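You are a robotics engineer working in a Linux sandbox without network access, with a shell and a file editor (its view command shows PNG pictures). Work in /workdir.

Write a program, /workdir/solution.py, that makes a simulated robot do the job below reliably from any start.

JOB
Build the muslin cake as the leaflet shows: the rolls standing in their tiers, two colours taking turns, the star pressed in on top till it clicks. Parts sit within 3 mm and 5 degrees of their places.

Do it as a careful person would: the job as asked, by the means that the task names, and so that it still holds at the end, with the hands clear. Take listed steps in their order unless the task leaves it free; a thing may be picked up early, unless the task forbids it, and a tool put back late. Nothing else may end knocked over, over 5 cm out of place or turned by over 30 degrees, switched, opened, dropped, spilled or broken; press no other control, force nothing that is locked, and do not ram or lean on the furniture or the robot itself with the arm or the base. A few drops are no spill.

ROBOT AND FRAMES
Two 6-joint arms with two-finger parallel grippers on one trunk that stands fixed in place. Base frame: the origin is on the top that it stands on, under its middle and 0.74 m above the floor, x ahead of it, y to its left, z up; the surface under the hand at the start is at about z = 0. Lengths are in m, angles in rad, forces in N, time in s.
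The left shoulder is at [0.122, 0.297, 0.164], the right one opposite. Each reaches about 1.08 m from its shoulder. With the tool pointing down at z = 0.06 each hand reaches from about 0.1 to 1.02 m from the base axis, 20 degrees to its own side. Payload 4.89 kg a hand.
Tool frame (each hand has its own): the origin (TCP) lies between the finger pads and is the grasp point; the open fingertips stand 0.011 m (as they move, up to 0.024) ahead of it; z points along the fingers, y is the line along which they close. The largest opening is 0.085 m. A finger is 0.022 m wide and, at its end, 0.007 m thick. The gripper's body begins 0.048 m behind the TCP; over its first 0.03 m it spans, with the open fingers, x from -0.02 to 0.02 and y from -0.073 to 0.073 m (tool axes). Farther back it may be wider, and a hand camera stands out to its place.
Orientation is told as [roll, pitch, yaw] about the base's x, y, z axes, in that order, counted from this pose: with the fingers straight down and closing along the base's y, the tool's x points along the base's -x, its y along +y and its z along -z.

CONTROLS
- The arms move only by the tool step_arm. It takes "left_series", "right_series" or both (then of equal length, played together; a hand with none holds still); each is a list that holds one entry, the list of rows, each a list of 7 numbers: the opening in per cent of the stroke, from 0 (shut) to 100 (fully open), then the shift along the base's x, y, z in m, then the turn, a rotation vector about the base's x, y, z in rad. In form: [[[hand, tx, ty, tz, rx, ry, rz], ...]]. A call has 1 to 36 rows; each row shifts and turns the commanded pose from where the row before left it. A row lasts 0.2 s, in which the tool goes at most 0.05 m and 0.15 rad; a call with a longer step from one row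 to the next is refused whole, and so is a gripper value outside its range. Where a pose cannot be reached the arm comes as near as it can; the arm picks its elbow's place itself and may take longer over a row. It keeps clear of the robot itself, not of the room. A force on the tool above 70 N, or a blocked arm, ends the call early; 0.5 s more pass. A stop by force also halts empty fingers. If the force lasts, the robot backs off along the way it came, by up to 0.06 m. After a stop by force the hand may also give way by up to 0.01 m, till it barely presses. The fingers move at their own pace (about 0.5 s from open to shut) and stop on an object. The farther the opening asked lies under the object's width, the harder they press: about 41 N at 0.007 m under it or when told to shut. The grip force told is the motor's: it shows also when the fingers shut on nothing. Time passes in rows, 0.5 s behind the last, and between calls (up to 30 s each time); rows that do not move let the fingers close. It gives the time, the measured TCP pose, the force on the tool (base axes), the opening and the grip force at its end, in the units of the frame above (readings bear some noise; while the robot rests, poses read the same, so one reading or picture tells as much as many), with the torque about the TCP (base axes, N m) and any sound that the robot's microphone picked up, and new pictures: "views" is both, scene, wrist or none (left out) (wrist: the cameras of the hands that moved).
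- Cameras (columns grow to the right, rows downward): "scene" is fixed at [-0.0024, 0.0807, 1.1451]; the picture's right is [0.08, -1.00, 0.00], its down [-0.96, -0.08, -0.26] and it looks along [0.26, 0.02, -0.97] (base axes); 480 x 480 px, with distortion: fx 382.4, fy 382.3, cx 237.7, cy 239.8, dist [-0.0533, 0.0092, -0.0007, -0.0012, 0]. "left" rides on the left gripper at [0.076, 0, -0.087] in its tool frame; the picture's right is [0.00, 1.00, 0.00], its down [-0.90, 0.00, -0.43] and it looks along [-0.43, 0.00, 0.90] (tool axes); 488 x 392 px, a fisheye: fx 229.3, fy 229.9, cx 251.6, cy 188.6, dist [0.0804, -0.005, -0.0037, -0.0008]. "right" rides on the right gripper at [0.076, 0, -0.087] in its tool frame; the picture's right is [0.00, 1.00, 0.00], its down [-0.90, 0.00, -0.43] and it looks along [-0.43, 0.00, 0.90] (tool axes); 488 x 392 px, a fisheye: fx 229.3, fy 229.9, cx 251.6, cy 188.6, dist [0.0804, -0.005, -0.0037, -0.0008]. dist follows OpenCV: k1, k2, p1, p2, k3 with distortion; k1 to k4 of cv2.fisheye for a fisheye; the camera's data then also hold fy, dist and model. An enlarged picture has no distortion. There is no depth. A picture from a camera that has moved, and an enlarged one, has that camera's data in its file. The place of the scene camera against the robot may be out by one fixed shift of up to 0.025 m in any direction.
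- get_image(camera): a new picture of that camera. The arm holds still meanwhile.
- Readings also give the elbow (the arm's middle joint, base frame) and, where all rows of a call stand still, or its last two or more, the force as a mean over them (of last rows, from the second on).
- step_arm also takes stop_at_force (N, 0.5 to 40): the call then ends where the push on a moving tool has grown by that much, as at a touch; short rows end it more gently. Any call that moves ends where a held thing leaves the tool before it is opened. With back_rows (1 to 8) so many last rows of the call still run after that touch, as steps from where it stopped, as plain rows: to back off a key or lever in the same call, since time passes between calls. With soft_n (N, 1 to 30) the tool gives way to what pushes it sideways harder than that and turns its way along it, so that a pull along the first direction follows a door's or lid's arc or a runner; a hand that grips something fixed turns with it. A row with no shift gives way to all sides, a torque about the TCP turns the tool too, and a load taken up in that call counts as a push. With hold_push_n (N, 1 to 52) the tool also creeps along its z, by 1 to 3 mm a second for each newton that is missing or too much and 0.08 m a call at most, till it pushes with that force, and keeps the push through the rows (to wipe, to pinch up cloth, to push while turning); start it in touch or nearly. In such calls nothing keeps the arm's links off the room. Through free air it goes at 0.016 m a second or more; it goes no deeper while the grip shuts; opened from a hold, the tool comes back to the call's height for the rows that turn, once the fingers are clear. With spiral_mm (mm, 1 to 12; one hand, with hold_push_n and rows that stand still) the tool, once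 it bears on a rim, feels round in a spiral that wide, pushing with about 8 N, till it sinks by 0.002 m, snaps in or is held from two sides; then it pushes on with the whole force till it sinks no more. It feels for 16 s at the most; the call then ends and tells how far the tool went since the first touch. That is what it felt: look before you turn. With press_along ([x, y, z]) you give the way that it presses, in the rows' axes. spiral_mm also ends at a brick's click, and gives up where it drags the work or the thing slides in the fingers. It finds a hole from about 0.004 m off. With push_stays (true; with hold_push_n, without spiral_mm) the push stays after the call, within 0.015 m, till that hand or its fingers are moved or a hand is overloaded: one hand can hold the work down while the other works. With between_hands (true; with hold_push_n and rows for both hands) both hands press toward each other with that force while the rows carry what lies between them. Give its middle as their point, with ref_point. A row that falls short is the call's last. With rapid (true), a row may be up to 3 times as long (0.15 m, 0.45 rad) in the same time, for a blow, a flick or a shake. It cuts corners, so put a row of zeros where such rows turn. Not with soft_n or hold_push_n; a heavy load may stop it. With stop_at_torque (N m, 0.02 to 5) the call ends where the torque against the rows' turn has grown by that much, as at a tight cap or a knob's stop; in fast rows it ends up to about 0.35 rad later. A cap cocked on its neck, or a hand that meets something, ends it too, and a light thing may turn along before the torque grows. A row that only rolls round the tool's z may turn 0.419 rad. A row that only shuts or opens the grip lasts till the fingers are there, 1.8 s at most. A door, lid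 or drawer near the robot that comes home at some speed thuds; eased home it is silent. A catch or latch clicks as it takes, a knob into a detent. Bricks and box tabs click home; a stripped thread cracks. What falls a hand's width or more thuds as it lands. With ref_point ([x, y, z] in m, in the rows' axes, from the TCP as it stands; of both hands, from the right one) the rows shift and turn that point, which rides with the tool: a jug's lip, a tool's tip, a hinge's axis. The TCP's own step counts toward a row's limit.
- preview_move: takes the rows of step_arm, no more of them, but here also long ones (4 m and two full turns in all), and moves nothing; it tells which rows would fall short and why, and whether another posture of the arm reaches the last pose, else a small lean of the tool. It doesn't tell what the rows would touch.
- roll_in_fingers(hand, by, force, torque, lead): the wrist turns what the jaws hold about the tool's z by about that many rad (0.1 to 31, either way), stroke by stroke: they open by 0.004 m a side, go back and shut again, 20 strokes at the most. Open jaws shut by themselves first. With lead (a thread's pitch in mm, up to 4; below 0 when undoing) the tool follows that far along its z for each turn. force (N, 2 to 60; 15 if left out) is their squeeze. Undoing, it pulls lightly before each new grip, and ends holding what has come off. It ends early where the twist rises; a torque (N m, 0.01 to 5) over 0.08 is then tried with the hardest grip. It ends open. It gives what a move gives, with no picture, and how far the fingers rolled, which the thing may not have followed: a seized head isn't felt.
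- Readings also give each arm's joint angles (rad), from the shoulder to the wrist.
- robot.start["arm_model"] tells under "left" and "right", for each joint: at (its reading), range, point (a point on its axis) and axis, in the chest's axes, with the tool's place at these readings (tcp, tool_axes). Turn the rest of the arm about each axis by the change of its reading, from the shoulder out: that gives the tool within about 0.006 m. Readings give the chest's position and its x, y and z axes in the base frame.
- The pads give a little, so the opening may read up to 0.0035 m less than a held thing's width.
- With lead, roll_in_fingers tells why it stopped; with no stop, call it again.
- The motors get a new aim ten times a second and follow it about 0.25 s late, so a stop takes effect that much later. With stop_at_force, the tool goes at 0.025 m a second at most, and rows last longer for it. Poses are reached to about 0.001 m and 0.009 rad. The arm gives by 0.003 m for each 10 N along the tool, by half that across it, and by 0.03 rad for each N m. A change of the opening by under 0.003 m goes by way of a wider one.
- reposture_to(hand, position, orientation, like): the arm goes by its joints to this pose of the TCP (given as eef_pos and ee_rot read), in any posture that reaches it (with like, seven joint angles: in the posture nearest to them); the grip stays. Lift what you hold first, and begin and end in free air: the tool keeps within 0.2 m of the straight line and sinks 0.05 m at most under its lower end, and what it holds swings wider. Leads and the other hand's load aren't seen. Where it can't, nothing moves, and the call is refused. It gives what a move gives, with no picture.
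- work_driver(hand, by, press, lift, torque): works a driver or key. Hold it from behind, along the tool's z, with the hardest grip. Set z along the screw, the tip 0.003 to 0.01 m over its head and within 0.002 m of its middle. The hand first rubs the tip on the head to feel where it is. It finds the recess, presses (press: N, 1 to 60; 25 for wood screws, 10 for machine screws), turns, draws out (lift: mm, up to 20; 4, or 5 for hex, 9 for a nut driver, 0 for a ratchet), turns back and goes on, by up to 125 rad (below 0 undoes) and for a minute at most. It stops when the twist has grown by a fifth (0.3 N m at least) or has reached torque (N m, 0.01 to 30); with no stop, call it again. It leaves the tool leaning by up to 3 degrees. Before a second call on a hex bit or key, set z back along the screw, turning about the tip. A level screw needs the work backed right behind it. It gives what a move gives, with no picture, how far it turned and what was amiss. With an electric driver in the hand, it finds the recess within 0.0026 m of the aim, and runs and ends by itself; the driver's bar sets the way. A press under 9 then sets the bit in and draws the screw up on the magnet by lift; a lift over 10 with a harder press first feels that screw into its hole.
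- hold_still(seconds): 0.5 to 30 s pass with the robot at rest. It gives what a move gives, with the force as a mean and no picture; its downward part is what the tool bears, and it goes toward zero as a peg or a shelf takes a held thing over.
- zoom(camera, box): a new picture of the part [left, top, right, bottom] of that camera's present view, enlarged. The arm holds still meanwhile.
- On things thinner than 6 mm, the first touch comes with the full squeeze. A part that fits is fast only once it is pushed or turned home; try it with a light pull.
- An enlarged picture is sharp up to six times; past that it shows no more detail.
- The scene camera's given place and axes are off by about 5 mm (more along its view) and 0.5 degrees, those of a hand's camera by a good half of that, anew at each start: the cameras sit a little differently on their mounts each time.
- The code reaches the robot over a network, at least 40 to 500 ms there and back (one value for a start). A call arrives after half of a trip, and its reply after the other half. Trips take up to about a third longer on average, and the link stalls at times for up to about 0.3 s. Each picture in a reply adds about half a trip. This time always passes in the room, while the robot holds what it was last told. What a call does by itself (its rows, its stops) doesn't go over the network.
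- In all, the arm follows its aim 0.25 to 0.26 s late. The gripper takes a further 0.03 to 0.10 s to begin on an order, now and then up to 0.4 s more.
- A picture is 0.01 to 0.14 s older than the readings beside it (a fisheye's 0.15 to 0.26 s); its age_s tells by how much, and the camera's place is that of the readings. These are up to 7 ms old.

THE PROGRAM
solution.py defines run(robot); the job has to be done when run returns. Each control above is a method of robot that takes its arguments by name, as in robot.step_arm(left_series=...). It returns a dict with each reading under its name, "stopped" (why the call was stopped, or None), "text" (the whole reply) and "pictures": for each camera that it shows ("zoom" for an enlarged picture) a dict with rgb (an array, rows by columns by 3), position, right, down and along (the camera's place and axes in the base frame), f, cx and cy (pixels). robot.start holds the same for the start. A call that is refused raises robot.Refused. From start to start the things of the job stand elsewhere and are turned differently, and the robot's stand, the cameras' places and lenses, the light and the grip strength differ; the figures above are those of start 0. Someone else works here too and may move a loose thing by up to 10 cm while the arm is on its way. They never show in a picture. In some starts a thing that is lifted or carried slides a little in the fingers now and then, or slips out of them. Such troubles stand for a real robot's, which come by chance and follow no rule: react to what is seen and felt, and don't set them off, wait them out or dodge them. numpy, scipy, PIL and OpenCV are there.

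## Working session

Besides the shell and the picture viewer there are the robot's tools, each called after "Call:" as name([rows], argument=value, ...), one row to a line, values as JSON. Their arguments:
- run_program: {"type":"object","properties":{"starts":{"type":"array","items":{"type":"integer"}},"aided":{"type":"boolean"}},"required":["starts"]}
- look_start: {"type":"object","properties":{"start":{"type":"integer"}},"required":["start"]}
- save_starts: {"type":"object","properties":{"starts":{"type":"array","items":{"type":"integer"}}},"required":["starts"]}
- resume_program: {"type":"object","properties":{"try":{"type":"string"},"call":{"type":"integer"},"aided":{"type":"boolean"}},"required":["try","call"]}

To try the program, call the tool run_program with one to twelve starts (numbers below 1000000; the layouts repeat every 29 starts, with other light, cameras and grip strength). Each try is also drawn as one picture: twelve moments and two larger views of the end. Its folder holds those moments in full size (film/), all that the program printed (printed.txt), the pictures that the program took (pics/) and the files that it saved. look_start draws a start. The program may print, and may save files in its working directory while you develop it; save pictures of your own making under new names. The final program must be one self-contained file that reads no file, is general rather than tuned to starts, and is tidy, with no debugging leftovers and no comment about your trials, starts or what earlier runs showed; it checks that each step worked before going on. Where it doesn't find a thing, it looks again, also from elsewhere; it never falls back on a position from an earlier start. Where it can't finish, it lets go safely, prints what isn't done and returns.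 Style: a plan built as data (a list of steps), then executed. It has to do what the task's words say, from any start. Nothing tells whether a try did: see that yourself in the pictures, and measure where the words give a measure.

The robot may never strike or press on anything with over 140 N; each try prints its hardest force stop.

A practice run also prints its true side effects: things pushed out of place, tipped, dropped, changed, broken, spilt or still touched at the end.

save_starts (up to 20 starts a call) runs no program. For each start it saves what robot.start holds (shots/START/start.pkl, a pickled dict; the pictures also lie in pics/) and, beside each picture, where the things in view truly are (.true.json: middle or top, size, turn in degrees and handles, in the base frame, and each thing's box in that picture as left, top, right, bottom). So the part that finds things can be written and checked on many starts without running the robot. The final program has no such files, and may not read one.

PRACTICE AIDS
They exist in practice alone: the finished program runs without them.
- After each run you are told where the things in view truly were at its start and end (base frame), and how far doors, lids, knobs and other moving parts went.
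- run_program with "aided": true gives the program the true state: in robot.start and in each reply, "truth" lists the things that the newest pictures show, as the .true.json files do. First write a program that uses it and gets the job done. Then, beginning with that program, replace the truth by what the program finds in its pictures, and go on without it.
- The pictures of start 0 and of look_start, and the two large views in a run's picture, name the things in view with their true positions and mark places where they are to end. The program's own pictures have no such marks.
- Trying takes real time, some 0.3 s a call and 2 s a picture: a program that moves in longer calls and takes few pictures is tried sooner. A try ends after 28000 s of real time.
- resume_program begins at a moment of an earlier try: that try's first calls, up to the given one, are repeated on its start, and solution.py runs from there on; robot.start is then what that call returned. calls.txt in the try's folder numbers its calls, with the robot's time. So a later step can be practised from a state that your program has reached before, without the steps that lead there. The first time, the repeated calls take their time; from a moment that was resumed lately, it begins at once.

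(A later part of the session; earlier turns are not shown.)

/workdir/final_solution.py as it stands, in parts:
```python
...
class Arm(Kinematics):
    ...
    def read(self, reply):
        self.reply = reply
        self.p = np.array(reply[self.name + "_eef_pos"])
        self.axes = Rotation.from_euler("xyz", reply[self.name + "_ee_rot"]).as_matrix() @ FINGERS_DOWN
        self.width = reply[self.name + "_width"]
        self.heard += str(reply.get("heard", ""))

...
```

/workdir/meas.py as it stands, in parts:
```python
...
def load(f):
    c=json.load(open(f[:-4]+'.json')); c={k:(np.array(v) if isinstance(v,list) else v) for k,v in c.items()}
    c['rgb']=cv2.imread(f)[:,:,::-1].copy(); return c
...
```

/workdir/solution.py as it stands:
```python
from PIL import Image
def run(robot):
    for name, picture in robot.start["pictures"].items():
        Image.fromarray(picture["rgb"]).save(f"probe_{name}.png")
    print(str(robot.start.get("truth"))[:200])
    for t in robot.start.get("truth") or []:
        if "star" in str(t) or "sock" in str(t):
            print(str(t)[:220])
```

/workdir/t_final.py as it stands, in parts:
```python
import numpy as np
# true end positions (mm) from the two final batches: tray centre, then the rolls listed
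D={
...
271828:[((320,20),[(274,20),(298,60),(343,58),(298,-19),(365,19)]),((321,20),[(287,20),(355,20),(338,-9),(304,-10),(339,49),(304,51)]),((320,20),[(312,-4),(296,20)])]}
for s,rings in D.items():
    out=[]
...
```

Call:
resume_program(try="038_start26", call=675, aided=true)

```text
start 26: the program ran to its end; ended at 1049 s after 0 calls; force stops 0; side effects: none; picture: runs/039_start26/film.png
truly, at the start (base frame, m): cake board middle [0.338, 0.135, 0.059], turned -170.0 degrees; rolled muslin middle [0.34, 0.494, 0.038], turned 8.0 degrees; rolled muslin middle [0.253, 0.481, 0.038], turned 89.0 degrees; rolled muslin middle [0.267, 0.299, 0.038], turned -72.0 degrees; rolled muslin middle [0.513, 0.114, 0.038], turned -175.0 degrees; rolled muslin middle [0.365, 0.314, 0.038], turned 99.0 degrees; rolled muslin middle [0.473, 0.307, 0.038], turned -170.0 degrees; wide cake tier middle [0.587, 0.422, 0.04], turned -108.0 degrees; rolled face cloth middle [0.306, -0.264, 0.029], turned 2.0 degrees; rolled face cloth middle [0.258, -0.136, 0.029], turned -158.0 degrees; rolled face cloth middle [0.176, 0.023, 0.029], turned -159.0 degrees; rolled face cloth middle [0.329, -0.079, 0.029], turned -109.0 degrees; rolled face cloth middle [0.403, -0.072, 0.029], turned -155.0 degrees; rolled face cloth middle [0.056, -0.094, 0.029], turned 18.0 degrees; narrow cake tier middle [0.486, -0.235, 0.025], turned -146.0 degrees; rolled sock middle [0.32, -0.139, 0.022], turned -144.0 degrees
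truly, at the end (base frame, m): cake board middle [0.338, 0.135, 0.059], turned -170.0 degrees; rolled muslin middle [0.36, 0.174, 0.062], turned 7.0 degrees; rolled muslin middle [0.316, 0.176, 0.062], turned 106.0 degrees; rolled muslin middle [0.293, 0.135, 0.062], turned -75.0 degrees; rolled muslin middle [0.316, 0.097, 0.062], turned -178.0 degrees; rolled muslin middle [0.36, 0.096, 0.062], turned 96.0 degrees; rolled muslin middle [0.383, 0.134, 0.062], turned -173.0 degrees; wide cake tier middle [0.338, 0.135, 0.141], turned -109.0 degrees; rolled face cloth middle [0.355, 0.163, 0.134], turned 89.0 degrees; rolled face cloth middle [0.373, 0.135, 0.134], turned -163.0 degrees; rolled face cloth middle [0.304, 0.134, 0.134], turned -162.0 degrees; rolled face cloth middle [0.321, 0.105, 0.134], turned -109.0 degrees; rolled face cloth middle [0.354, 0.105, 0.134], turned -158.0 degrees; rolled face cloth middle [0.056, -0.094, 0.029], turned 18.0 degrees; narrow cake tier middle [0.417, -0.233, 0.025], turned -147.0 degrees; rolled sock middle [0.313, 0.133, 0.185], turned -144.0 degrees
[{'name': 'cake board', 'centre': [0.338, 0.135, 0.059], 'size': [0.192, 0.192, 0.118], 'yaw': -170.0, 'tilt': 0, 'foot_top_z': [0.0, 0.118]}, {'name': 'rolled muslin', 'centre': [0.36, 0.174, 0.062],
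{'name': 'rolled sock', 'centre': [0.313, 0.133, 0.185], 'size': [0.027, 0.027, 0.044], 'yaw': -144.0, 'tilt': 6, 'foot_top_z': [0.162, 0.209]}
```

Call:
resume_program(try="038_start5003", call=665, aided=true)

```text
start 5003: the program ran to its end; ended at 1017 s after 0 calls; force stops 0; side effects: none; picture: runs/040_start5003/film.png
truly, at the start (base frame, m): cake board middle [0.32, -0.03, 0.059], turned -90.0 degrees; rolled muslin middle [0.32, 0.36, 0.038], turned 132.0 degrees; rolled muslin middle [0.431, 0.156, 0.038], turned 149.0 degrees; rolled muslin middle [0.272, 0.274, 0.038], turned -143.0 degrees; rolled muslin middle [0.215, 0.17, 0.038], turned 137.0 degrees; rolled muslin middle [0.528, 0.404, 0.038], turned 179.0 degrees; wide cake tier middle [0.586, 0.258, 0.04], turned 2.0 degrees; rolled face cloth middle [0.123, -0.24, 0.029], turned 136.0 degrees; rolled face cloth middle [0.234, -0.363, 0.029], turned -99.0 degrees; rolled face cloth middle [0.392, -0.316, 0.029], turned 121.0 degrees; rolled face cloth middle [0.279, -0.166, 0.029], turned 18.0 degrees; rolled face cloth middle [0.176, -0.371, 0.029], turned 121.0 degrees; rolled face cloth middle [0.447, -0.245, 0.029], turned -175.0 degrees; narrow cake tier middle [0.485, -0.125, 0.025], turned -95.0 degrees; rolled sock middle [0.137, -0.155, 0.022], turned 9.0 degrees; rolled sock middle [0.406, -0.445, 0.022], turned 179.0 degrees
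truly, at the end (base frame, m): cake board middle [0.32, -0.03, 0.059], turned -90.0 degrees; rolled muslin middle [0.343, 0.008, 0.062], turned 128.0 degrees; rolled muslin middle [0.298, -0.07, 0.062], turned 145.0 degrees; rolled muslin middle [0.342, -0.069, 0.062], turned -146.0 degrees; rolled muslin middle [0.365, -0.03, 0.062], turned -30.0 degrees; rolled muslin middle [0.275, -0.03, 0.062], turned 135.0 degrees; rolled muslin middle [0.299, 0.009, 0.062], turned 177.0 degrees; wide cake tier middle [0.319, -0.03, 0.141], turned 2.0 degrees; rolled face cloth middle [0.285, -0.029, 0.134], turned 118.0 degrees; rolled face cloth middle [0.304, 0.001, 0.134], turned -113.0 degrees; rolled face cloth middle [0.337, -0.059, 0.134], turned 117.0 degrees; rolled face cloth middle [0.3, -0.059, 0.134], turned 59.0 degrees; rolled face cloth middle [0.337, -0.001, 0.134], turned 90.0 degrees; rolled face cloth middle [0.354, -0.028, 0.134], turned 180.0 degrees; narrow cake tier middle [0.485, -0.125, 0.025], turned -95.0 degrees; rolled sock middle [0.137, -0.155, 0.022], turned 9.0 degrees
[{'name': 'cake board', 'centre': [0.32, -0.03, 0.059], 'size': [0.192, 0.192, 0.118], 'yaw': -90.0, 'tilt': 0, 'foot_top_z': [0.0, 0.118]}, {'name': 'rolled muslin', 'centre': [0.343, 0.008, 0.062], 
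{'name': 'rolled sock', 'centre': [0.137, -0.155, 0.022], 'size': [0.027, 0.027, 0.044], 'yaw': 9.0, 'tilt': 0, 'foot_top_z': [0.0, 0.044]}
```

```bash
cd /workdir && cp final_solution.py solution.py && cat src/*.py | cmp - solution.py && cmp solution.py runs/038_start26/solution.py && echo restored
```

```text
restored
```

View /workdir/runs/040_start5003/film.png

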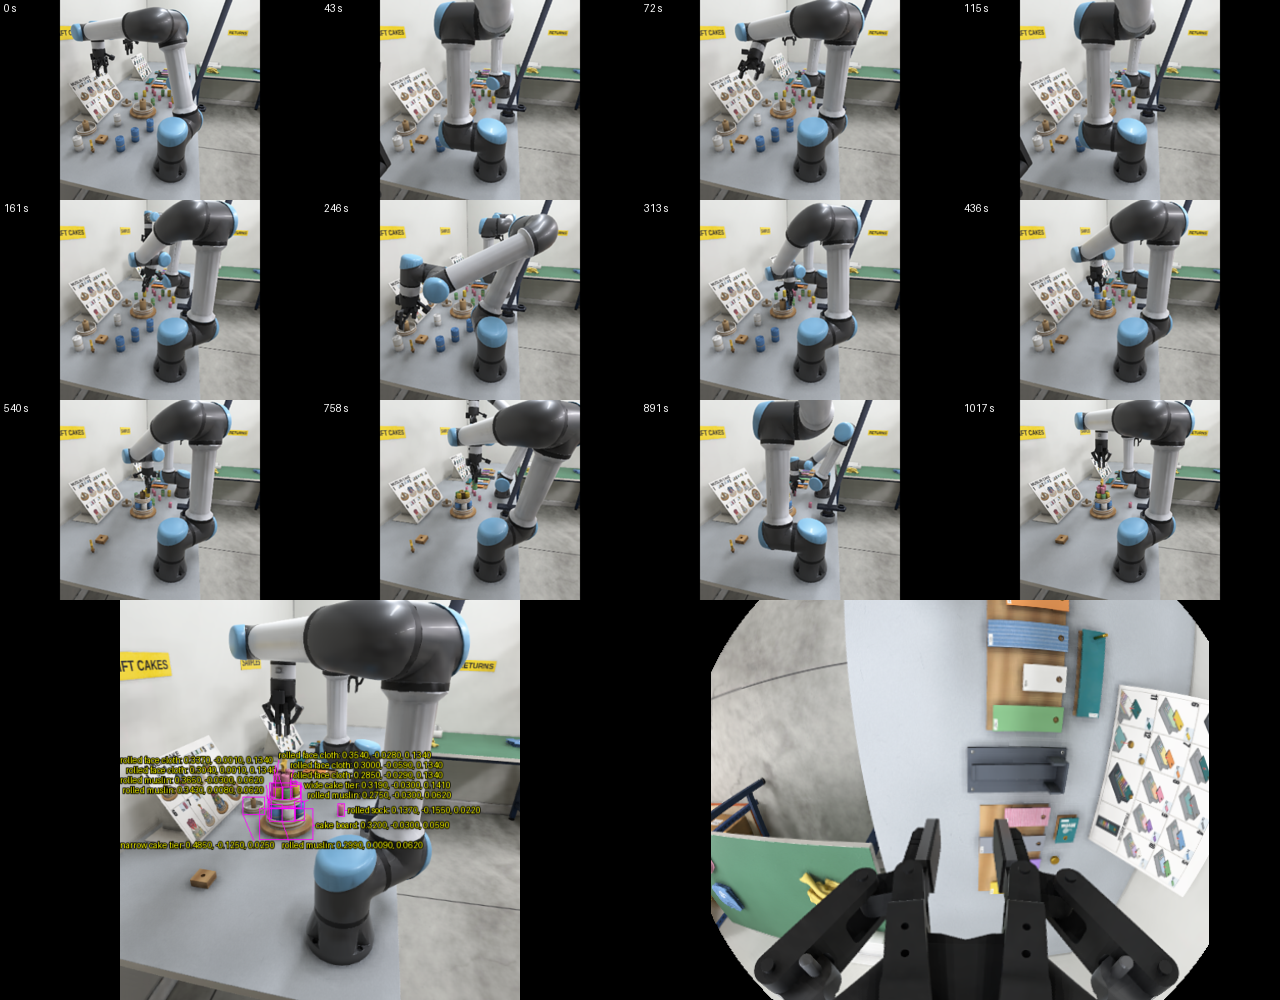

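Call:
run_program(starts=[55,44,1201,20002,300003,654321], aided=false)

```text
start 55: the program ran to its end; ended at 1171 s after 687 calls; force stops 0; side effects: none; picture: runs/041_start55/film.png
truly, at the start (base frame, m): cake board middle [0.338, 0.135, 0.059], turned -170.0 degrees; rolled muslin middle [0.34, 0.494, 0.038], turned 8.0 degrees; rolled muslin middle [0.253, 0.481, 0.038], turned 89.0 degrees; rolled muslin middle [0.267, 0.299, 0.038], turned -72.0 degrees; rolled muslin middle [0.513, 0.115, 0.038], turned -175.0 degrees; rolled muslin middle [0.365, 0.314, 0.038], turned 99.0 degrees; rolled muslin middle [0.473, 0.308, 0.038], turned -170.0 degrees; wide cake tier middle [0.587, 0.422, 0.04], turned -108.0 degrees; rolled face cloth middle [0.306, -0.264, 0.029], turned 2.0 degrees; rolled face cloth middle [0.258, -0.136, 0.029], turned -158.0 degrees; rolled face cloth middle [0.176, 0.023, 0.029], turned -159.0 degrees; rolled face cloth middle [0.329, -0.079, 0.029], turned -109.0 degrees; rolled face cloth middle [0.403, -0.072, 0.029], turned -155.0 degrees; rolled face cloth middle [0.056, -0.094, 0.029], turned 18.0 degrees; narrow cake tier middle [0.486, -0.234, 0.025], turned -146.0 degrees; rolled sock middle [0.32, -0.139, 0.022], turned -144.0 degrees
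truly, at the end (base frame, m): cake board middle [0.338, 0.135, 0.059], turned -170.0 degrees; rolled muslin middle [0.315, 0.174, 0.062], turned 109.0 degrees; rolled muslin middle [0.294, 0.135, 0.062], turned -75.0 degrees; rolled muslin middle [0.316, 0.096, 0.062], turned -173.0 degrees; rolled muslin middle [0.36, 0.096, 0.062], turned 96.0 degrees; rolled muslin middle [0.383, 0.134, 0.062], turned -174.0 degrees; wide cake tier middle [0.338, 0.136, 0.141], turned -107.0 degrees; rolled face cloth middle [0.355, 0.165, 0.134], turned 88.0 degrees; rolled face cloth middle [0.372, 0.134, 0.134], turned -161.0 degrees; rolled face cloth middle [0.304, 0.135, 0.134], turned -161.0 degrees; rolled face cloth middle [0.322, 0.106, 0.134], turned -110.0 degrees; rolled face cloth middle [0.355, 0.106, 0.134], turned -158.0 degrees; rolled face cloth middle [0.322, 0.166, 0.134], turned 19.0 degrees; narrow cake tier middle [0.338, 0.135, 0.189], turned -146.0 degrees; rolled sock middle [0.314, 0.135, 0.19], turned -145.0 degrees; rolled sock middle [0.33, 0.158, 0.19], turned 11.0 degrees
stand sock 2 (pink) in the narrow tier: the pink sock slipped out of the fingers
The cake is built.

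start 44: the program ran to its end; ended at 1205 s after 741 calls; force stops 0; side effects: none; picture: runs/041_start44/film.png
truly, at the start (base frame, m): cake board middle [0.32, -0.03, 0.059], turned -90.0 degrees; rolled muslin middle [0.32, 0.36, 0.038], turned 132.0 degrees; rolled muslin middle [0.431, 0.156, 0.038], turned 149.0 degrees; rolled muslin middle [0.272, 0.274, 0.038], turned -143.0 degrees; rolled muslin middle [0.063, 0.211, 0.038], turned 33.0 degrees; rolled muslin middle [0.215, 0.17, 0.038], turned 137.0 degrees; rolled muslin middle [0.528, 0.404, 0.038], turned 179.0 degrees; wide cake tier middle [0.586, 0.258, 0.04], turned 2.0 degrees; rolled face cloth middle [0.123, -0.24, 0.029], turned 136.0 degrees; rolled face cloth middle [0.234, -0.363, 0.029], turned -99.0 degrees; rolled face cloth middle [0.392, -0.316, 0.029], turned 121.0 degrees; rolled face cloth middle [0.279, -0.166, 0.029], turned 18.0 degrees; rolled face cloth middle [0.176, -0.371, 0.029], turned 121.0 degrees; rolled face cloth middle [0.447, -0.245, 0.029], turned -175.0 degrees; narrow cake tier middle [0.485, -0.125, 0.025], turned -95.0 degrees; rolled sock middle [0.137, -0.155, 0.022], turned 9.0 degrees
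truly, at the end (base frame, m): cake board middle [0.32, -0.03, 0.059], turned -90.0 degrees; rolled muslin middle [0.343, 0.008, 0.062], turned 128.0 degrees; rolled muslin middle [0.298, -0.07, 0.062], turned 145.0 degrees; rolled muslin middle [0.343, -0.07, 0.062], turned -146.0 degrees; rolled muslin middle [0.366, -0.03, 0.062], turned -30.0 degrees; rolled muslin middle [0.275, -0.03, 0.062], turned 135.0 degrees; rolled muslin middle [0.298, 0.009, 0.062], turned 177.0 degrees; wide cake tier middle [0.32, -0.031, 0.141], turned 3.0 degrees; rolled face cloth middle [0.286, -0.031, 0.134], turned 119.0 degrees; rolled face cloth middle [0.303, -0.002, 0.134], turned -116.0 degrees; rolled face cloth middle [0.338, -0.059, 0.134], turned 118.0 degrees; rolled face cloth middle [0.304, -0.06, 0.134], turned 60.0 degrees; rolled face cloth middle [0.338, 0.0, 0.134], turned 88.0 degrees; rolled face cloth middle [0.354, -0.03, 0.134], turned -177.0 degrees; narrow cake tier middle [0.32, -0.03, 0.189], turned -95.0 degrees; rolled sock middle [0.295, -0.031, 0.19], turned 6.0 degrees
stand sock 2 (pink) in the narrow tier: the fingers did not close on the pink sock
The cake is built.

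start 1201: the program ran to its end; ended at 1056 s after 674 calls; force stops 0; side effects: none; picture: runs/041_start1201/film.png
truly, at the start (base frame, m): cake board middle [0.422, -0.067, 0.059], turned 96.0 degrees; rolled muslin middle [0.293, 0.405, 0.038], turned 40.0 degrees; rolled muslin middle [0.088, 0.191, 0.038], turned 110.0 degrees; rolled muslin middle [0.253, 0.296, 0.038], turned 81.0 degrees; rolled muslin middle [0.358, 0.1, 0.038], turned -102.0 degrees; rolled muslin middle [0.173, -0.041, 0.038], turned 150.0 degrees; rolled muslin middle [0.396, 0.448, 0.038], turned 155.0 degrees; wide cake tier middle [0.588, 0.292, 0.04], turned -61.0 degrees; rolled face cloth middle [0.221, -0.358, 0.029], turned -98.0 degrees; rolled face cloth middle [0.383, -0.384, 0.029], turned 110.0 degrees; rolled face cloth middle [0.364, -0.445, 0.029], turned -86.0 degrees; rolled face cloth middle [0.409, -0.506, 0.029], turned 91.0 degrees; rolled face cloth middle [0.251, -0.093, 0.029], turned -46.0 degrees; rolled face cloth middle [0.355, -0.217, 0.029], turned 19.0 degrees; narrow cake tier middle [0.45, -0.262, 0.025], turned 15.0 degrees; rolled sock middle [0.315, -0.364, 0.022], turned -86.0 degrees
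truly, at the end (base frame, m): cake board middle [0.423, -0.067, 0.059], turned 96.0 degrees; rolled muslin middle [0.468, -0.069, 0.062], turned 106.0 degrees; rolled muslin middle [0.445, -0.107, 0.062], turned 77.0 degrees; rolled muslin middle [0.4, -0.106, 0.062], turned -105.0 degrees; rolled muslin middle [0.377, -0.066, 0.062], turned 148.0 degrees; wide cake tier middle [0.423, -0.066, 0.141], turned -60.0 degrees; rolled face cloth middle [0.44, -0.037, 0.134], turned -26.0 degrees; rolled face cloth middle [0.456, -0.066, 0.134], turned 108.0 degrees; rolled face cloth middle [0.441, -0.096, 0.134], turned -72.0 degrees; rolled face cloth middle [0.406, -0.037, 0.134], turned 87.0 degrees; rolled face cloth middle [0.389, -0.067, 0.134], turned -47.0 degrees; rolled face cloth middle [0.406, -0.096, 0.134], turned 18.0 degrees; narrow cake tier middle [0.422, -0.066, 0.189], turned 15.0 degrees; rolled sock middle [0.415, -0.089, 0.19], turned -92.0 degrees; rolled sock middle [0.443, -0.08, 0.19], turned -95.0 degrees; rolled sock middle [0.414, -0.044, 0.19], turned -150.0 degrees
The cake is built.

start 20002: the program ran to its end; ended at 1159 s after 828 calls; force stops 0; side effects: none; picture: runs/041_start20002/film.png
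truly, at the start (base frame, m): cake board middle [0.32, 0.07, 0.059], turned -90.0 degrees; rolled muslin middle [0.488, 0.11, 0.038], turned -145.0 degrees; rolled muslin middle [0.117, 0.12, 0.038], turned 90.0 degrees; rolled muslin middle [0.303, 0.444, 0.038], turned 12.0 degrees; rolled muslin middle [0.376, 0.519, 0.038], turned 6.0 degrees; rolled muslin middle [0.278, 0.242, 0.038], turned -10.0 degrees; rolled muslin middle [0.187, 0.534, 0.038], turned 50.0 degrees; wide cake tier middle [0.431, 0.296, 0.04], turned 103.0 degrees; rolled face cloth middle [0.162, -0.021, 0.029], turned -178.0 degrees; rolled face cloth middle [0.292, -0.078, 0.029], turned -78.0 degrees; rolled face cloth middle [0.404, -0.126, 0.029], turned -177.0 degrees; rolled face cloth middle [0.382, -0.269, 0.029], turned -42.0 degrees; rolled face cloth middle [0.053, -0.227, 0.029], turned 104.0 degrees; rolled face cloth middle [0.229, -0.346, 0.029], turned -30.0 degrees; narrow cake tier middle [0.477, 0.004, 0.025], turned 95.0 degrees; rolled sock middle [0.528, -0.233, 0.022], turned 108.0 degrees
truly, at the end (base frame, m): cake board middle [0.32, 0.07, 0.059], turned -90.0 degrees; rolled muslin middle [0.275, 0.069, 0.062], turned -147.0 degrees; rolled muslin middle [0.298, 0.031, 0.062], turned 87.0 degrees; rolled muslin middle [0.343, 0.108, 0.062], turned 9.0 degrees; rolled muslin middle [0.365, 0.069, 0.062], turned 3.0 degrees; rolled muslin middle [0.343, 0.031, 0.062], turned -13.0 degrees; rolled muslin middle [0.297, 0.109, 0.062], turned 48.0 degrees; wide cake tier middle [0.32, 0.07, 0.141], turned 108.0 degrees; rolled face cloth middle [0.286, 0.069, 0.134], turned 178.0 degrees; rolled face cloth middle [0.303, 0.041, 0.134], turned -51.0 degrees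; rolled face cloth middle [0.337, 0.041, 0.134], turned -179.0 degrees; rolled face cloth middle [0.355, 0.07, 0.134], turned -55.0 degrees; rolled face cloth middle [0.338, 0.099, 0.134], turned 132.0 degrees; rolled face cloth middle [0.304, 0.101, 0.134], turned -59.0 degrees; narrow cake tier middle [0.319, 0.071, 0.189], turned 98.0 degrees; rolled sock middle [0.339, 0.085, 0.19], turned 111.0 degrees
put the wide tier on the peg: the wide tier did not go down into its place
The cake is built.

start 300003: the program ran to its end; ended at 963 s after 685 calls; force stops 0; side effects: none; picture: runs/041_start300003/film.png
truly, at the start (base frame, m): cake board middle [0.321, -0.01, 0.059], turned -178.0 degrees; rolled muslin middle [0.285, 0.41, 0.038], turned 52.0 degrees; rolled muslin middle [0.287, 0.205, 0.038], turned 3.0 degrees; rolled muslin middle [0.316, 0.293, 0.038], turned 173.0 degrees; rolled muslin middle [0.137, 0.179, 0.038], turned -81.0 degrees; rolled muslin middle [0.332, 0.136, 0.038], turned 43.0 degrees; rolled muslin middle [0.209, 0.276, 0.038], turned 53.0 degrees; wide cake tier middle [0.462, 0.189, 0.04], turned -104.0 degrees; rolled face cloth middle [0.516, -0.115, 0.029], turned 34.0 degrees; rolled face cloth middle [0.247, -0.305, 0.029], turned 93.0 degrees; rolled face cloth middle [0.364, -0.202, 0.029], turned -62.0 degrees; rolled face cloth middle [0.26, -0.199, 0.029], turned -53.0 degrees; rolled face cloth middle [0.499, -0.198, 0.029], turned -167.0 degrees; rolled face cloth middle [0.27, -0.39, 0.029], turned -84.0 degrees; narrow cake tier middle [0.488, -0.012, 0.025], turned 92.0 degrees; rolled sock middle [0.518, -0.378, 0.022], turned -114.0 degrees
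truly, at the end (base frame, m): cake board middle [0.321, -0.01, 0.059], turned -178.0 degrees; rolled muslin middle [0.344, 0.028, 0.062], turned 49.0 degrees; rolled muslin middle [0.299, -0.049, 0.062], turned 0.0 degrees; rolled muslin middle [0.367, -0.01, 0.062], turned -84.0 degrees; rolled muslin middle [0.276, -0.01, 0.062], turned 40.0 degrees; rolled muslin middle [0.299, 0.029, 0.062], turned 41.0 degrees; wide cake tier middle [0.321, -0.009, 0.141], turned -104.0 degrees; rolled face cloth middle [0.337, -0.039, 0.134], turned 29.0 degrees; rolled face cloth middle [0.355, -0.01, 0.134], turned 74.0 degrees; rolled face cloth middle [0.287, -0.009, 0.134], turned -65.0 degrees; rolled face cloth middle [0.304, -0.039, 0.134], turned -59.0 degrees; rolled face cloth middle [0.337, 0.02, 0.134], turned -171.0 degrees; rolled face cloth middle [0.304, 0.02, 0.134], turned -84.0 degrees; narrow cake tier middle [0.321, -0.009, 0.189], turned 91.0 degrees; rolled sock middle [0.341, -0.021, 0.19], turned -109.0 degrees; rolled sock middle [0.312, 0.014, 0.19], turned 45.0 degrees
The cake is built.

start 654321: the program ran to its end; ended at 1087 s after 692 calls; force stops 0; side effects: none; picture: runs/041_start654321/film.png
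truly, at the start (base frame, m): cake board middle [0.324, 0.06, 0.059], turned -88.0 degrees; rolled muslin middle [0.499, 0.009, 0.038], turned -84.0 degrees; rolled muslin middle [0.146, 0.113, 0.038], turned -164.0 degrees; rolled muslin middle [0.485, 0.082, 0.038], turned 164.0 degrees; rolled muslin middle [0.153, 0.256, 0.038], turned 105.0 degrees; rolled muslin middle [0.353, 0.507, 0.038], turned -70.0 degrees; rolled muslin middle [0.219, 0.448, 0.038], turned -41.0 degrees; wide cake tier middle [0.337, 0.27, 0.04], turned -61.0 degrees; rolled face cloth middle [0.344, -0.189, 0.029], turned 106.0 degrees; rolled face cloth middle [0.181, -0.221, 0.029], turned -172.0 degrees; rolled face cloth middle [0.129, -0.157, 0.029], turned 75.0 degrees; rolled face cloth middle [0.395, -0.249, 0.029], turned 4.0 degrees; rolled face cloth middle [0.166, -0.347, 0.029], turned 134.0 degrees; rolled face cloth middle [0.257, -0.304, 0.029], turned 97.0 degrees; narrow cake tier middle [0.489, -0.29, 0.025], turned -2.0 degrees; rolled sock middle [0.428, -0.079, 0.022], turned 65.0 degrees
truly, at the end (base frame, m): cake board middle [0.324, 0.06, 0.059], turned -88.0 degrees; rolled muslin middle [0.347, 0.021, 0.062], turned -88.0 degrees; rolled muslin middle [0.302, 0.02, 0.062], turned -167.0 degrees; rolled muslin middle [0.279, 0.059, 0.062], turned -119.0 degrees; rolled muslin middle [0.368, 0.059, 0.062], turned 102.0 degrees; rolled muslin middle [0.301, 0.098, 0.062], turned -35.0 degrees; wide cake tier middle [0.324, 0.06, 0.141], turned -61.0 degrees; rolled face cloth middle [0.29, 0.059, 0.134], turned 104.0 degrees; rolled face cloth middle [0.308, 0.029, 0.134], turned -174.0 degrees; rolled face cloth middle [0.342, 0.031, 0.134], turned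 72.0 degrees; rolled face cloth middle [0.358, 0.06, 0.134], turned 0.0 degrees; rolled face cloth middle [0.342, 0.089, 0.134], turned 98.0 degrees; rolled face cloth middle [0.306, 0.09, 0.134], turned 96.0 degrees; narrow cake tier middle [0.324, 0.059, 0.189], turned -2.0 degrees; rolled sock middle [0.317, 0.037, 0.19], turned 75.0 degrees; rolled sock middle [0.344, 0.073, 0.19], turned 26.0 degrees
stand muslin 6 (white) in the board: the white muslin is not where it was
The cake is built.
```

```bash
cd /workdir; cat > last2.py <<'E'
import sys,glob
from PIL import Image
R=sys.argv[1:]; W=300; M=Image.new('RGB',(W*len(R),2*W))
for k,r in enumerate(R):
    P=sorted(glob.glob(f'runs/{r}/pics/*.png'),key=lambda f:int(f.split('/')[-1].split('_')[0]))
    M.paste(Image.open(P[-3]).convert('RGB').resize((W,W),Image.LANCZOS),(k*W,0))
    M.paste(Image.open(P[-1]).convert('RGB').resize((W,W),Image.LANCZOS),(k*W,W))
M.save('pics/end041.png')
E
python3 last2.py 041_start55 041_start44 041_start1201 041_start20002 041_start300003 041_start654321
python3 - <<'E'
s=open('/workdir/t_final.py').read()
new='''D={
55:[((338,135),[(315,174),(294,135),(316,96),(360,96),(383,134)]),((338,136),[(355,165),(372,134),(304,135),(322,106),(355,106),(322,166)]),((338,135),[(314,135),(330,158)])],
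44:[((320,-30),[(343,8),(298,-70),(343,-70),(366,-30),(275,-30),(298,9)]),((320,-31),[(286,-31),(303,-2),(338,-59),(304,-60),(338,0),(354,-30)]),((320,-30),[(295,-31)])],
1201:[((423,-67),[(468,-69),(445,-107),(400,-106),(377,-66)]),((423,-66),[(440,-37),(456,-66),(441,-96),(406,-37),(389,-67),(406,-96)]),((422,-66),[(415,-89),(443,-80),(414,-44)])],
20002:[((320,70),[(275,69),(298,31),(343,108),(365,69),(343,31),(297,109)]),((320,70),[(286,69),(303,41),(337,41),(355,70),(338,99),(304,101)]),((319,71),[(339,85)])],
300003:[((321,-10),[(344,28),(299,-49),(367,-10),(276,-10),(299,29)]),((321,-9),[(337,-39),(355,-10),(287,-9),(304,-39),(337,20),(304,20)]),((321,-9),[(341,-21),(312,14)])],
654321:[((324,60),[(347,21),(302,20),(279,59),(368,59),(301,98)]),((324,60),[(290,59),(308,29),(342,31),(358,60),(342,89),(306,90)]),((324,59),[(317,37),(344,73)])]}
'''
exec('import numpy as np\n'+new+s[s.index('for s,rings'):])
E
ls runs/041_start300003/pics | sort -n | tail -8; cat $(ls runs/041_start300003/pics/*.json | sort -t/ -k4 -n | tail -3 | head -1)
```

```text
55 worst roll per ring [1.4 1.8 0.4] tier offsets [1. 0.] listed 13 of 17
44 worst roll per ring [1.3 1.6 0.7] tier offsets [1. 0.] listed 13 of 17
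1201 worst roll per ring [1.  1.4 1. ] tier offsets [1.  1.4] listed 13 of 17
20002 worst roll per ring [1.4 1.4 0.1] tier offsets [0.  1.4] listed 13 of 17
300003 worst roll per ring [1.2 1.5 1. ] tier offsets [1. 1.] listed 13 of 17
654321 worst roll per ring [2.  1.7 1.2] tier offsets [0. 1.] listed 13 of 17
716_zoom.json
716_zoom.png
724_zoom.json
724_zoom.png
725_zoom.json
725_zoom.png
736_zoom.json
736_zoom.png
{"position": [0.3209, -0.003, 0.3996], "right": [-1.0, -0.0055, -0.0016], "down": [-0.0056, 0.9036, 0.4285], "along": [-0.0009, 0.4285, -0.9036], "f": 724.5, "cx": 238.4, "cy": 623.1, "age_s": 0.193}
```

View /workdir/pics/end041.png

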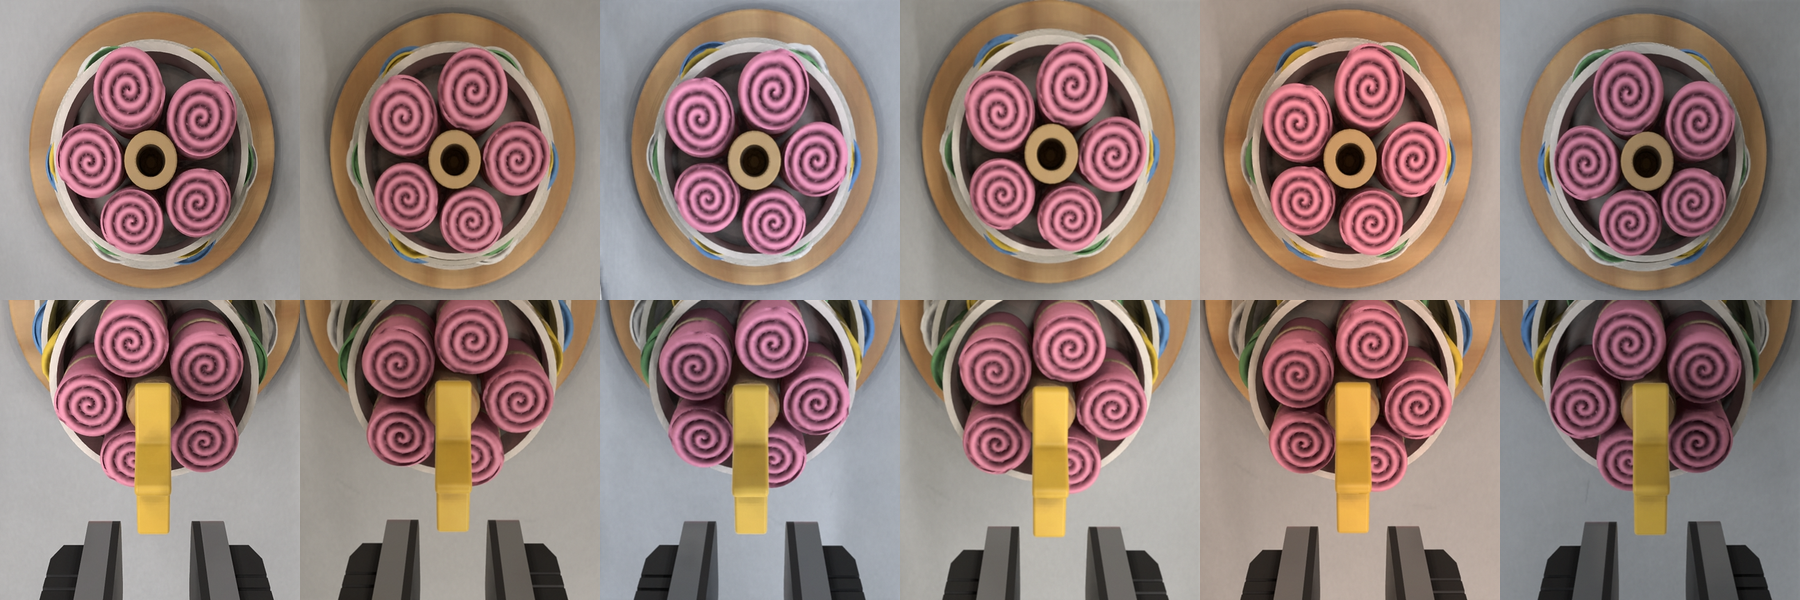

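```bash
cd /workdir && cat > t_socks.py <<'E'
# sock tops against the post's top, measured in the last top view before the star
import sys,glob,json,numpy as np,cv2
from scipy.ndimage import map_coordinates
from scipy.optimize import minimize
from PIL import Image
tiles=[]
for r in sys.argv[1:]:
    f=sorted(glob.glob(f'runs/{r}/pics/*.png'),key=lambda f:int(f.split('/')[-1].split('_')[0]))[-4:]
    f=f[1]; c=json.load(open(f[:-3]+'json')); im=np.array(Image.open(f).convert('RGB'))
    A=np.column_stack([c['right'],c['down'],c['along']]); p=np.array(c['position'])
    def px(P):
        q=(P-p)@A; return np.array([c['cx'],c['cy']])+c['f']*q[...,:2]/q[...,2:]
    g=cv2.GaussianBlur(im.astype(np.float32),(0,0),1); pink=g[...,0]-g[...,1]; wood=g[...,1]-g[...,2]
    a=np.linspace(0,2*np.pi,90,endpoint=False)
    def ring(xy,R,z): return np.c_[xy[0]+R*np.cos(a),xy[1]+R*np.sin(a),np.full(90,z)]
    def val(I,xy,R,z):
        u=px(ring(xy,R,z)); return map_coordinates(I,[u[:,1],u[:,0]],order=1).mean()
    def fit(I,x0,R,z,span):
        s=lambda xy: val(I,xy,R+.0009,z)-val(I,xy,R-.0009,z)
        G=[x0+np.array([i,j]) for i in np.arange(-span,span,.0005) for j in np.arange(-span,span,.0005)]
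        b=min(G,key=s); return minimize(s,b,method='Nelder-Mead',options=dict(xatol=1e-5,initial_simplex=[b,b+[3e-4,0],b+[0,3e-4]])).x
    d=A@np.array([(im.shape[1]/2-c['cx'])/c['f'],(im.shape[0]*.53-c['cy'])/c['f'],1]); x0=(p+d*(.214-p[2])/d[2])[:2]
    post=fit(wood,x0,.01,.214,.005); out=[]
    for k in range(5):
        ideal=post+.0243*np.array([np.cos(np.pi+k*2*np.pi/5),np.sin(np.pi+k*2*np.pi/5)])
        s=fit(pink,ideal,.0125,.212,.006); out.append(1000*np.linalg.norm(s-ideal))
        cv2.polylines(im,[px(ring(s,.0125,.212)).round().astype(np.int32)],True,(0,255,255),1)
    print(r,np.round(out,1)); tiles.append(cv2.resize(im,(300,300),interpolation=cv2.INTER_AREA))
Image.fromarray(np.hstack(tiles)).save('pics/socks041.png')
E
python3 t_socks.py 041_start55 041_start44 041_start1201 041_start20002 041_start300003 041_start654321
grep -n "did not go down into its place" -B32 -A6 solution.py | head -120; grep -n "def lowerings" -A28 solution.py
awk '{print $1,$2,$4}' runs/041_start20002/calls.txt | awk '{if($3=="step_arm"){n++; if(n==1){s=$1;t=$2}} else {if(n>8) print "run of",n,"step_arm from call",s,"t",t,"to",$2; n=0}}'
```

```text
041_start55 [1.1 1.2 0.9 0.9 0.9]
041_start44 [0.7 1.2 0.8 0.8 1.2]
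041_start1201 [0.6 0.4 0.7 1.2 0.3]
041_start20002 [1.4 1.3 1.  0.7 0.5]
041_start300003 [0.6 0.5 2.5 1.6 1.3]
041_start654321 [1.1 1.3 1.  1.2 1. ]
1905-            fits = [fit_tray(view, held.moved(slide * held.axis), 0.004, freedoms=3, post=0.0) for slide in SLIDES]
1906-            found = max(filter(None, fits), key=lambda fit: fit.score, default=None)
1907-        else:
1908-            view = View(self.room.zoom(arm, held.along(0.035), 0.05).picture, arm.mount, arm.tint)
1909-            found = fit_shifted_star(view, held, arm.axes)
1910-        if not found:
1911-            raise Setback(f"the {held} has shifted in the fingers")
1912-        arm.load = found.seen_from(arm.p, arm.axes)
1913-
1914-    @staticmethod
1915-    def lowerings(arm, seat, edge, goal, shifts, tolerance):
1916-        """Lowers the part in the hand past an edge towards a goal, both told as heights over its seat, and gives
1917-        the height reached. Each further time it is lifted first and tried a little to the side."""
1918-        final = upright_pose(arm.load, seat.foot, seat.yaw)
1919-
1920-        def height():
1921-            return arm.held.foot[2] - seat.foot[2]
1922-
1923-        for number, shift in enumerate(shifts):
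1924-            above = final.shifted(shift + (max(edge, height() * (number > 0)) + 0.003) * UP)
1925-            if above.p[2] > arm.p[2] + 0.002:
1926-                arm.go(arm.pose.at_height(above.p[2]), 0.005)
1927-            if arm.feel(above):
1928-                arm.settle(above, arm.load.foot, tolerance)
1929-            before = np.inf
1930-            while goal + 0.003 < height() < min(before, edge) - 0.002 or before == np.inf:
1931-                before = height()
1932-                arm.slide((goal - before) * UP, 5)
1933-            yield height()
1934-
1935-    def lower(self, arm, seat, edge, goal, shifts, tolerance, enough):
1936-        if not any(height < enough for height in self.lowerings(arm, seat, edge, goal, shifts, tolerance)):
1937:            raise Setback(f"the {arm.load} did not go down into its place")
1938-
1939-    def shift_roll(self, arm, pose, load, by):
1940-        """Takes hold again of the roll that the hand let go in this pose, and sets it a little aside."""
1941-        if not arm.feel(pose):
1942-            raise Setback(f"the fingers did not get down to the {load}", pose.p)
1943-        arm.settle(pose, load.foot, 0.0005)
1915:    def lowerings(arm, seat, edge, goal, shifts, tolerance):
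1916-        """Lowers the part in the hand past an edge towards a goal, both told as heights over its seat, and gives
1917-        the height reached. Each further time it is lifted first and tried a little to the side."""
1918-        final = upright_pose(arm.load, seat.foot, seat.yaw)
1919-
1920-        def height():
1921-            return arm.held.foot[2] - seat.foot[2]
1922-
1923-        for number, shift in enumerate(shifts):
1924-            above = final.shifted(shift + (max(edge, height() * (number > 0)) + 0.003) * UP)
1925-            if above.p[2] > arm.p[2] + 0.002:
1926-                arm.go(arm.pose.at_height(above.p[2]), 0.005)
1927-            if arm.feel(above):
1928-                arm.settle(above, arm.load.foot, tolerance)
1929-            before = np.inf
1930-            while goal + 0.003 < height() < min(before, edge) - 0.002 or before == np.inf:
1931-                before = height()
1932-                arm.slide((goal - before) * UP, 5)
1933-            yield height()
1934-
1935-    def lower(self, arm, seat, edge, goal, shifts, tolerance, enough):
1936-        if not any(height < enough for height in self.lowerings(arm, seat, edge, goal, shifts, tolerance)):
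1937-            raise Setback(f"the {arm.load} did not go down into its place")
1938-
1939-    def shift_roll(self, arm, pose, load, by):
1940-        """Takes hold again of the roll that the hand let go in this pose, and sets it a little aside."""
1941-        if not arm.feel(pose):
1942-            raise Setback(f"the fingers did not get down to the {load}", pose.p)
1943-        arm.settle(pose, load.foot, 0.0005)
run of 9 step_arm from call 182 t 298.1 to 313.8
run of 13 step_arm from call 252 t 395.9 to 414.7
run of 12 step_arm from call 279 t 431.3 to 449.9
run of 10 step_arm from call 322 t 501.9 to 516.6
run of 137 step_arm from call 347 t 534.3 to 677.5
run of 10 step_arm from call 488 t 681.2 to 693.6
run of 9 step_arm from call 513 t 711.6 to 725.9
run of 9 step_arm from call 537 t 742.1 to 757.0
run of 10 step_arm from call 582 t 804.9 to 820.5
run of 11 step_arm from call 633 t 892.3 to 906.6
run of 9 step_arm from call 687 t 963.1 to 975.7
run of 12 step_arm from call 711 t 993.1 to 1008.3
run of 9 step_arm from call 738 t 1026.2 to 1038.9
run of 15 step_arm from call 811 t 1135.4 to 1152.3
```

View /workdir/pics/socks041.png

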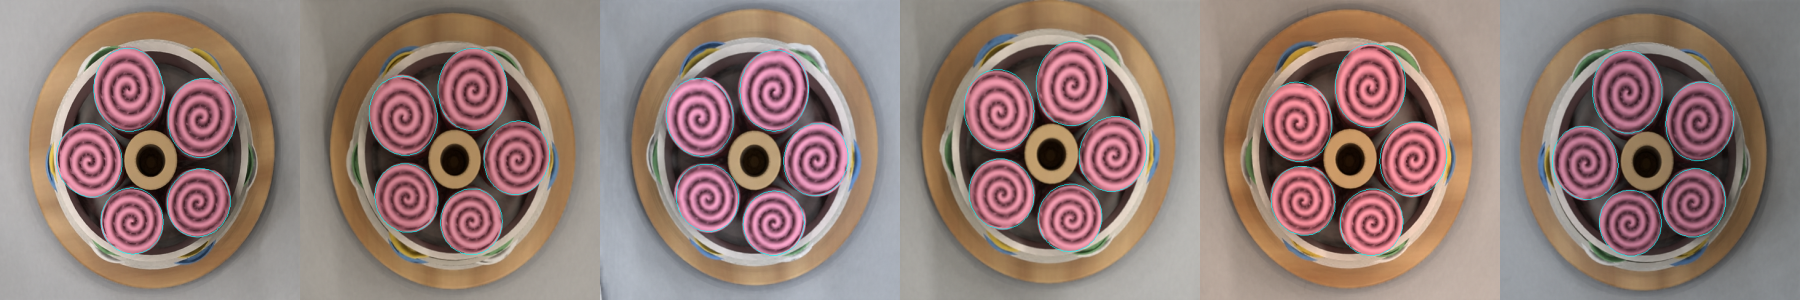

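```bash
cd /workdir && awk '($1>=330 && $1<=348)||($1>=482 && $1<=500)' runs/041_start20002/calls.txt | tr '\n' ';'; python3 - <<'E'
import glob
from PIL import Image, ImageDraw
P=sorted(glob.glob('runs/041_start20002/pics/*.png'),key=lambda f:int(f.split('/')[-1].split('_')[0]))
N=[int(f.split('/')[-1].split('_')[0]) for f in P]
k=max(range(len(N)-1),key=lambda i:N[i+1]-N[i]); S=P[k-4:k+6]
M=Image.new('RGB',(1800,720))
for i,f in enumerate(S):
    im=Image.open(f).convert('RGB').resize((360,360),Image.LANCZOS); ImageDraw.Draw(im).text((4,4),f.split('/')[-1],fill=(255,0,0)); M.paste(im,(i%5*360,i//5*360))
M.save('pics/tier041.png')
E
sed -n 1860,1912p solution.py; grep -n "def put_tier\|def set_tier\|def stack" -A16 solution.py
```

```text
330 515.4 s step_arm;331 516.5 s step_arm;332 516.6 s zoom;333 517.1 s preview_move;334 517.2 s preview_move;335 519.6 s step_arm;336 519.6 s zoom;337 520.9 s step_arm;338 521.6 s step_arm;339 524.4 s step_arm;340 525.9 s step_arm;341 527.1 s step_arm;342 528.8 s step_arm;343 529.0 s preview_move;344 532.1 s step_arm;345 532.2 s zoom;346 532.3 s zoom;347 534.3 s step_arm;348 535.9 s step_arm;482 674.0 s step_arm;483 677.4 s step_arm;484 677.5 s preview_move;485 679.0 s step_arm;486 679.1 s zoom;487 679.2 s zoom;488 681.2 s step_arm;489 682.7 s step_arm;490 683.5 s step_arm;491 684.3 s step_arm;492 685.0 s step_arm;493 685.8 s step_arm;494 688.4 s step_arm;495 689.6 s step_arm;496 692.4 s step_arm;497 693.6 s step_arm;498 693.6 s zoom;499 694.1 s preview_move;500 694.2 s preview_move;        if stray:
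            room.loose.append(stray)
        choice = self.choose(step) if stray and isinstance(step.shape, Roll) else None
        fallen = [thing for thing in room.loose if thing.kind == kind and not thing.upright]
        if fallen and not choice and not isinstance(step.shape, Tray):
            self.draw_out(fallen[0])
            choice = self.choose(step)
        if not choice:
            raise Setback(f"no {step.colour} {step.shape.name} is in sight and reach")
        return choice

    def fetch(self, step):
        """Gets the step's part into a hand that can put it in its seat."""
        for _ in range(RELAYS):
            thing = None
            if not self.holding:
                thing, move = self.choose(step) or self.unearth(step)
                self.take(thing, move)
            if self.move.seat:
                return
            self.set_down(self.move.arm)
            if thing and isinstance(thing.shape, Tray) and not thing.upright:
                self.lookout.look_round(thing.middle)
        raise Setback(f"no {step.colour} {step.shape.name} can be brought to the cake")

    def bring(self, step):
        """Holds the step's part over its place in the cake. Gives the arm and the part's seat."""
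        self.fetch(step)
        arm, number = self.move.arm, [seat.yaw for seat in self.seats(step)].index(self.move.seat.yaw)
        self.room.travel(arm, self.approach(arm.load, self.seats(step)[number])[0])
        self.sight_cake(arm)
        self.check_grip(arm)
        seat = self.seats(step)[number]
        if not arm.go(self.approach(arm.load, seat)[1], 0.02):
            raise Setback(f"the {arm.load} cannot be brought over its place")
        return arm, seat

    def check_grip(self, arm):
        """Measures how the part sits in the fingers; it may have slid down in them."""
        held, shape = arm.held, arm.load.shape
        if isinstance(shape, Roll):
            view = self.room.zoom(arm, held.along(shape.height - 0.005), shape.radius + 0.012, arm.load)
            found = fit_shifted_roll(view, held, SLIDES)
        elif isinstance(shape, Tray):
            view = self.room.zoom(arm, held.along(shape.rim_top - 0.005), shape.rim_out + 0.01, arm.load)
            fits = [fit_tray(view, held.moved(slide * held.axis), 0.004, freedoms=3, post=0.0) for slide in SLIDES]
            found = max(filter(None, fits), key=lambda fit: fit.score, default=None)
        else:
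            view = View(self.room.zoom(arm, held.along(0.035), 0.05).picture, arm.mount, arm.tint)
            found = fit_shifted_star(view, held, arm.axes)
        if not found:
            raise Setback(f"the {held} has shifted in the fingers")
        arm.load = found.seen_from(arm.p, arm.axes)
2026:    def stack_tier(self, step):
2027-        arm, seat = self.bring(step)
2028-        below = self.tray.shape
2029-        self.lower(arm, seat, below.height - below.post_top, -0.002, search_pattern(0.0015), 0.0005, 0.004)
2030-        self.leave(arm, step)
2031-
2032-    def press_star(self, step):
2033-        arm, seat = self.bring(step)
2034-        arm.heard = ""
2035-        heights = self.lowerings(arm, seat, STAR.peg, -0.005, search_pattern(0.001), 0.0005)
2036-        if not any(self.clicked or height < STAR.peg / 3 for height in heights):
2037-            raise Setback("the star did not go into the post")
2038-        if not self.clicked:
2039-            arm.slide(-0.008 * UP, 15)
2040-        if not self.clicked:
2041-            self.release(arm)
2042-            raise Setback("the star has not clicked yet", seat.foot)
```

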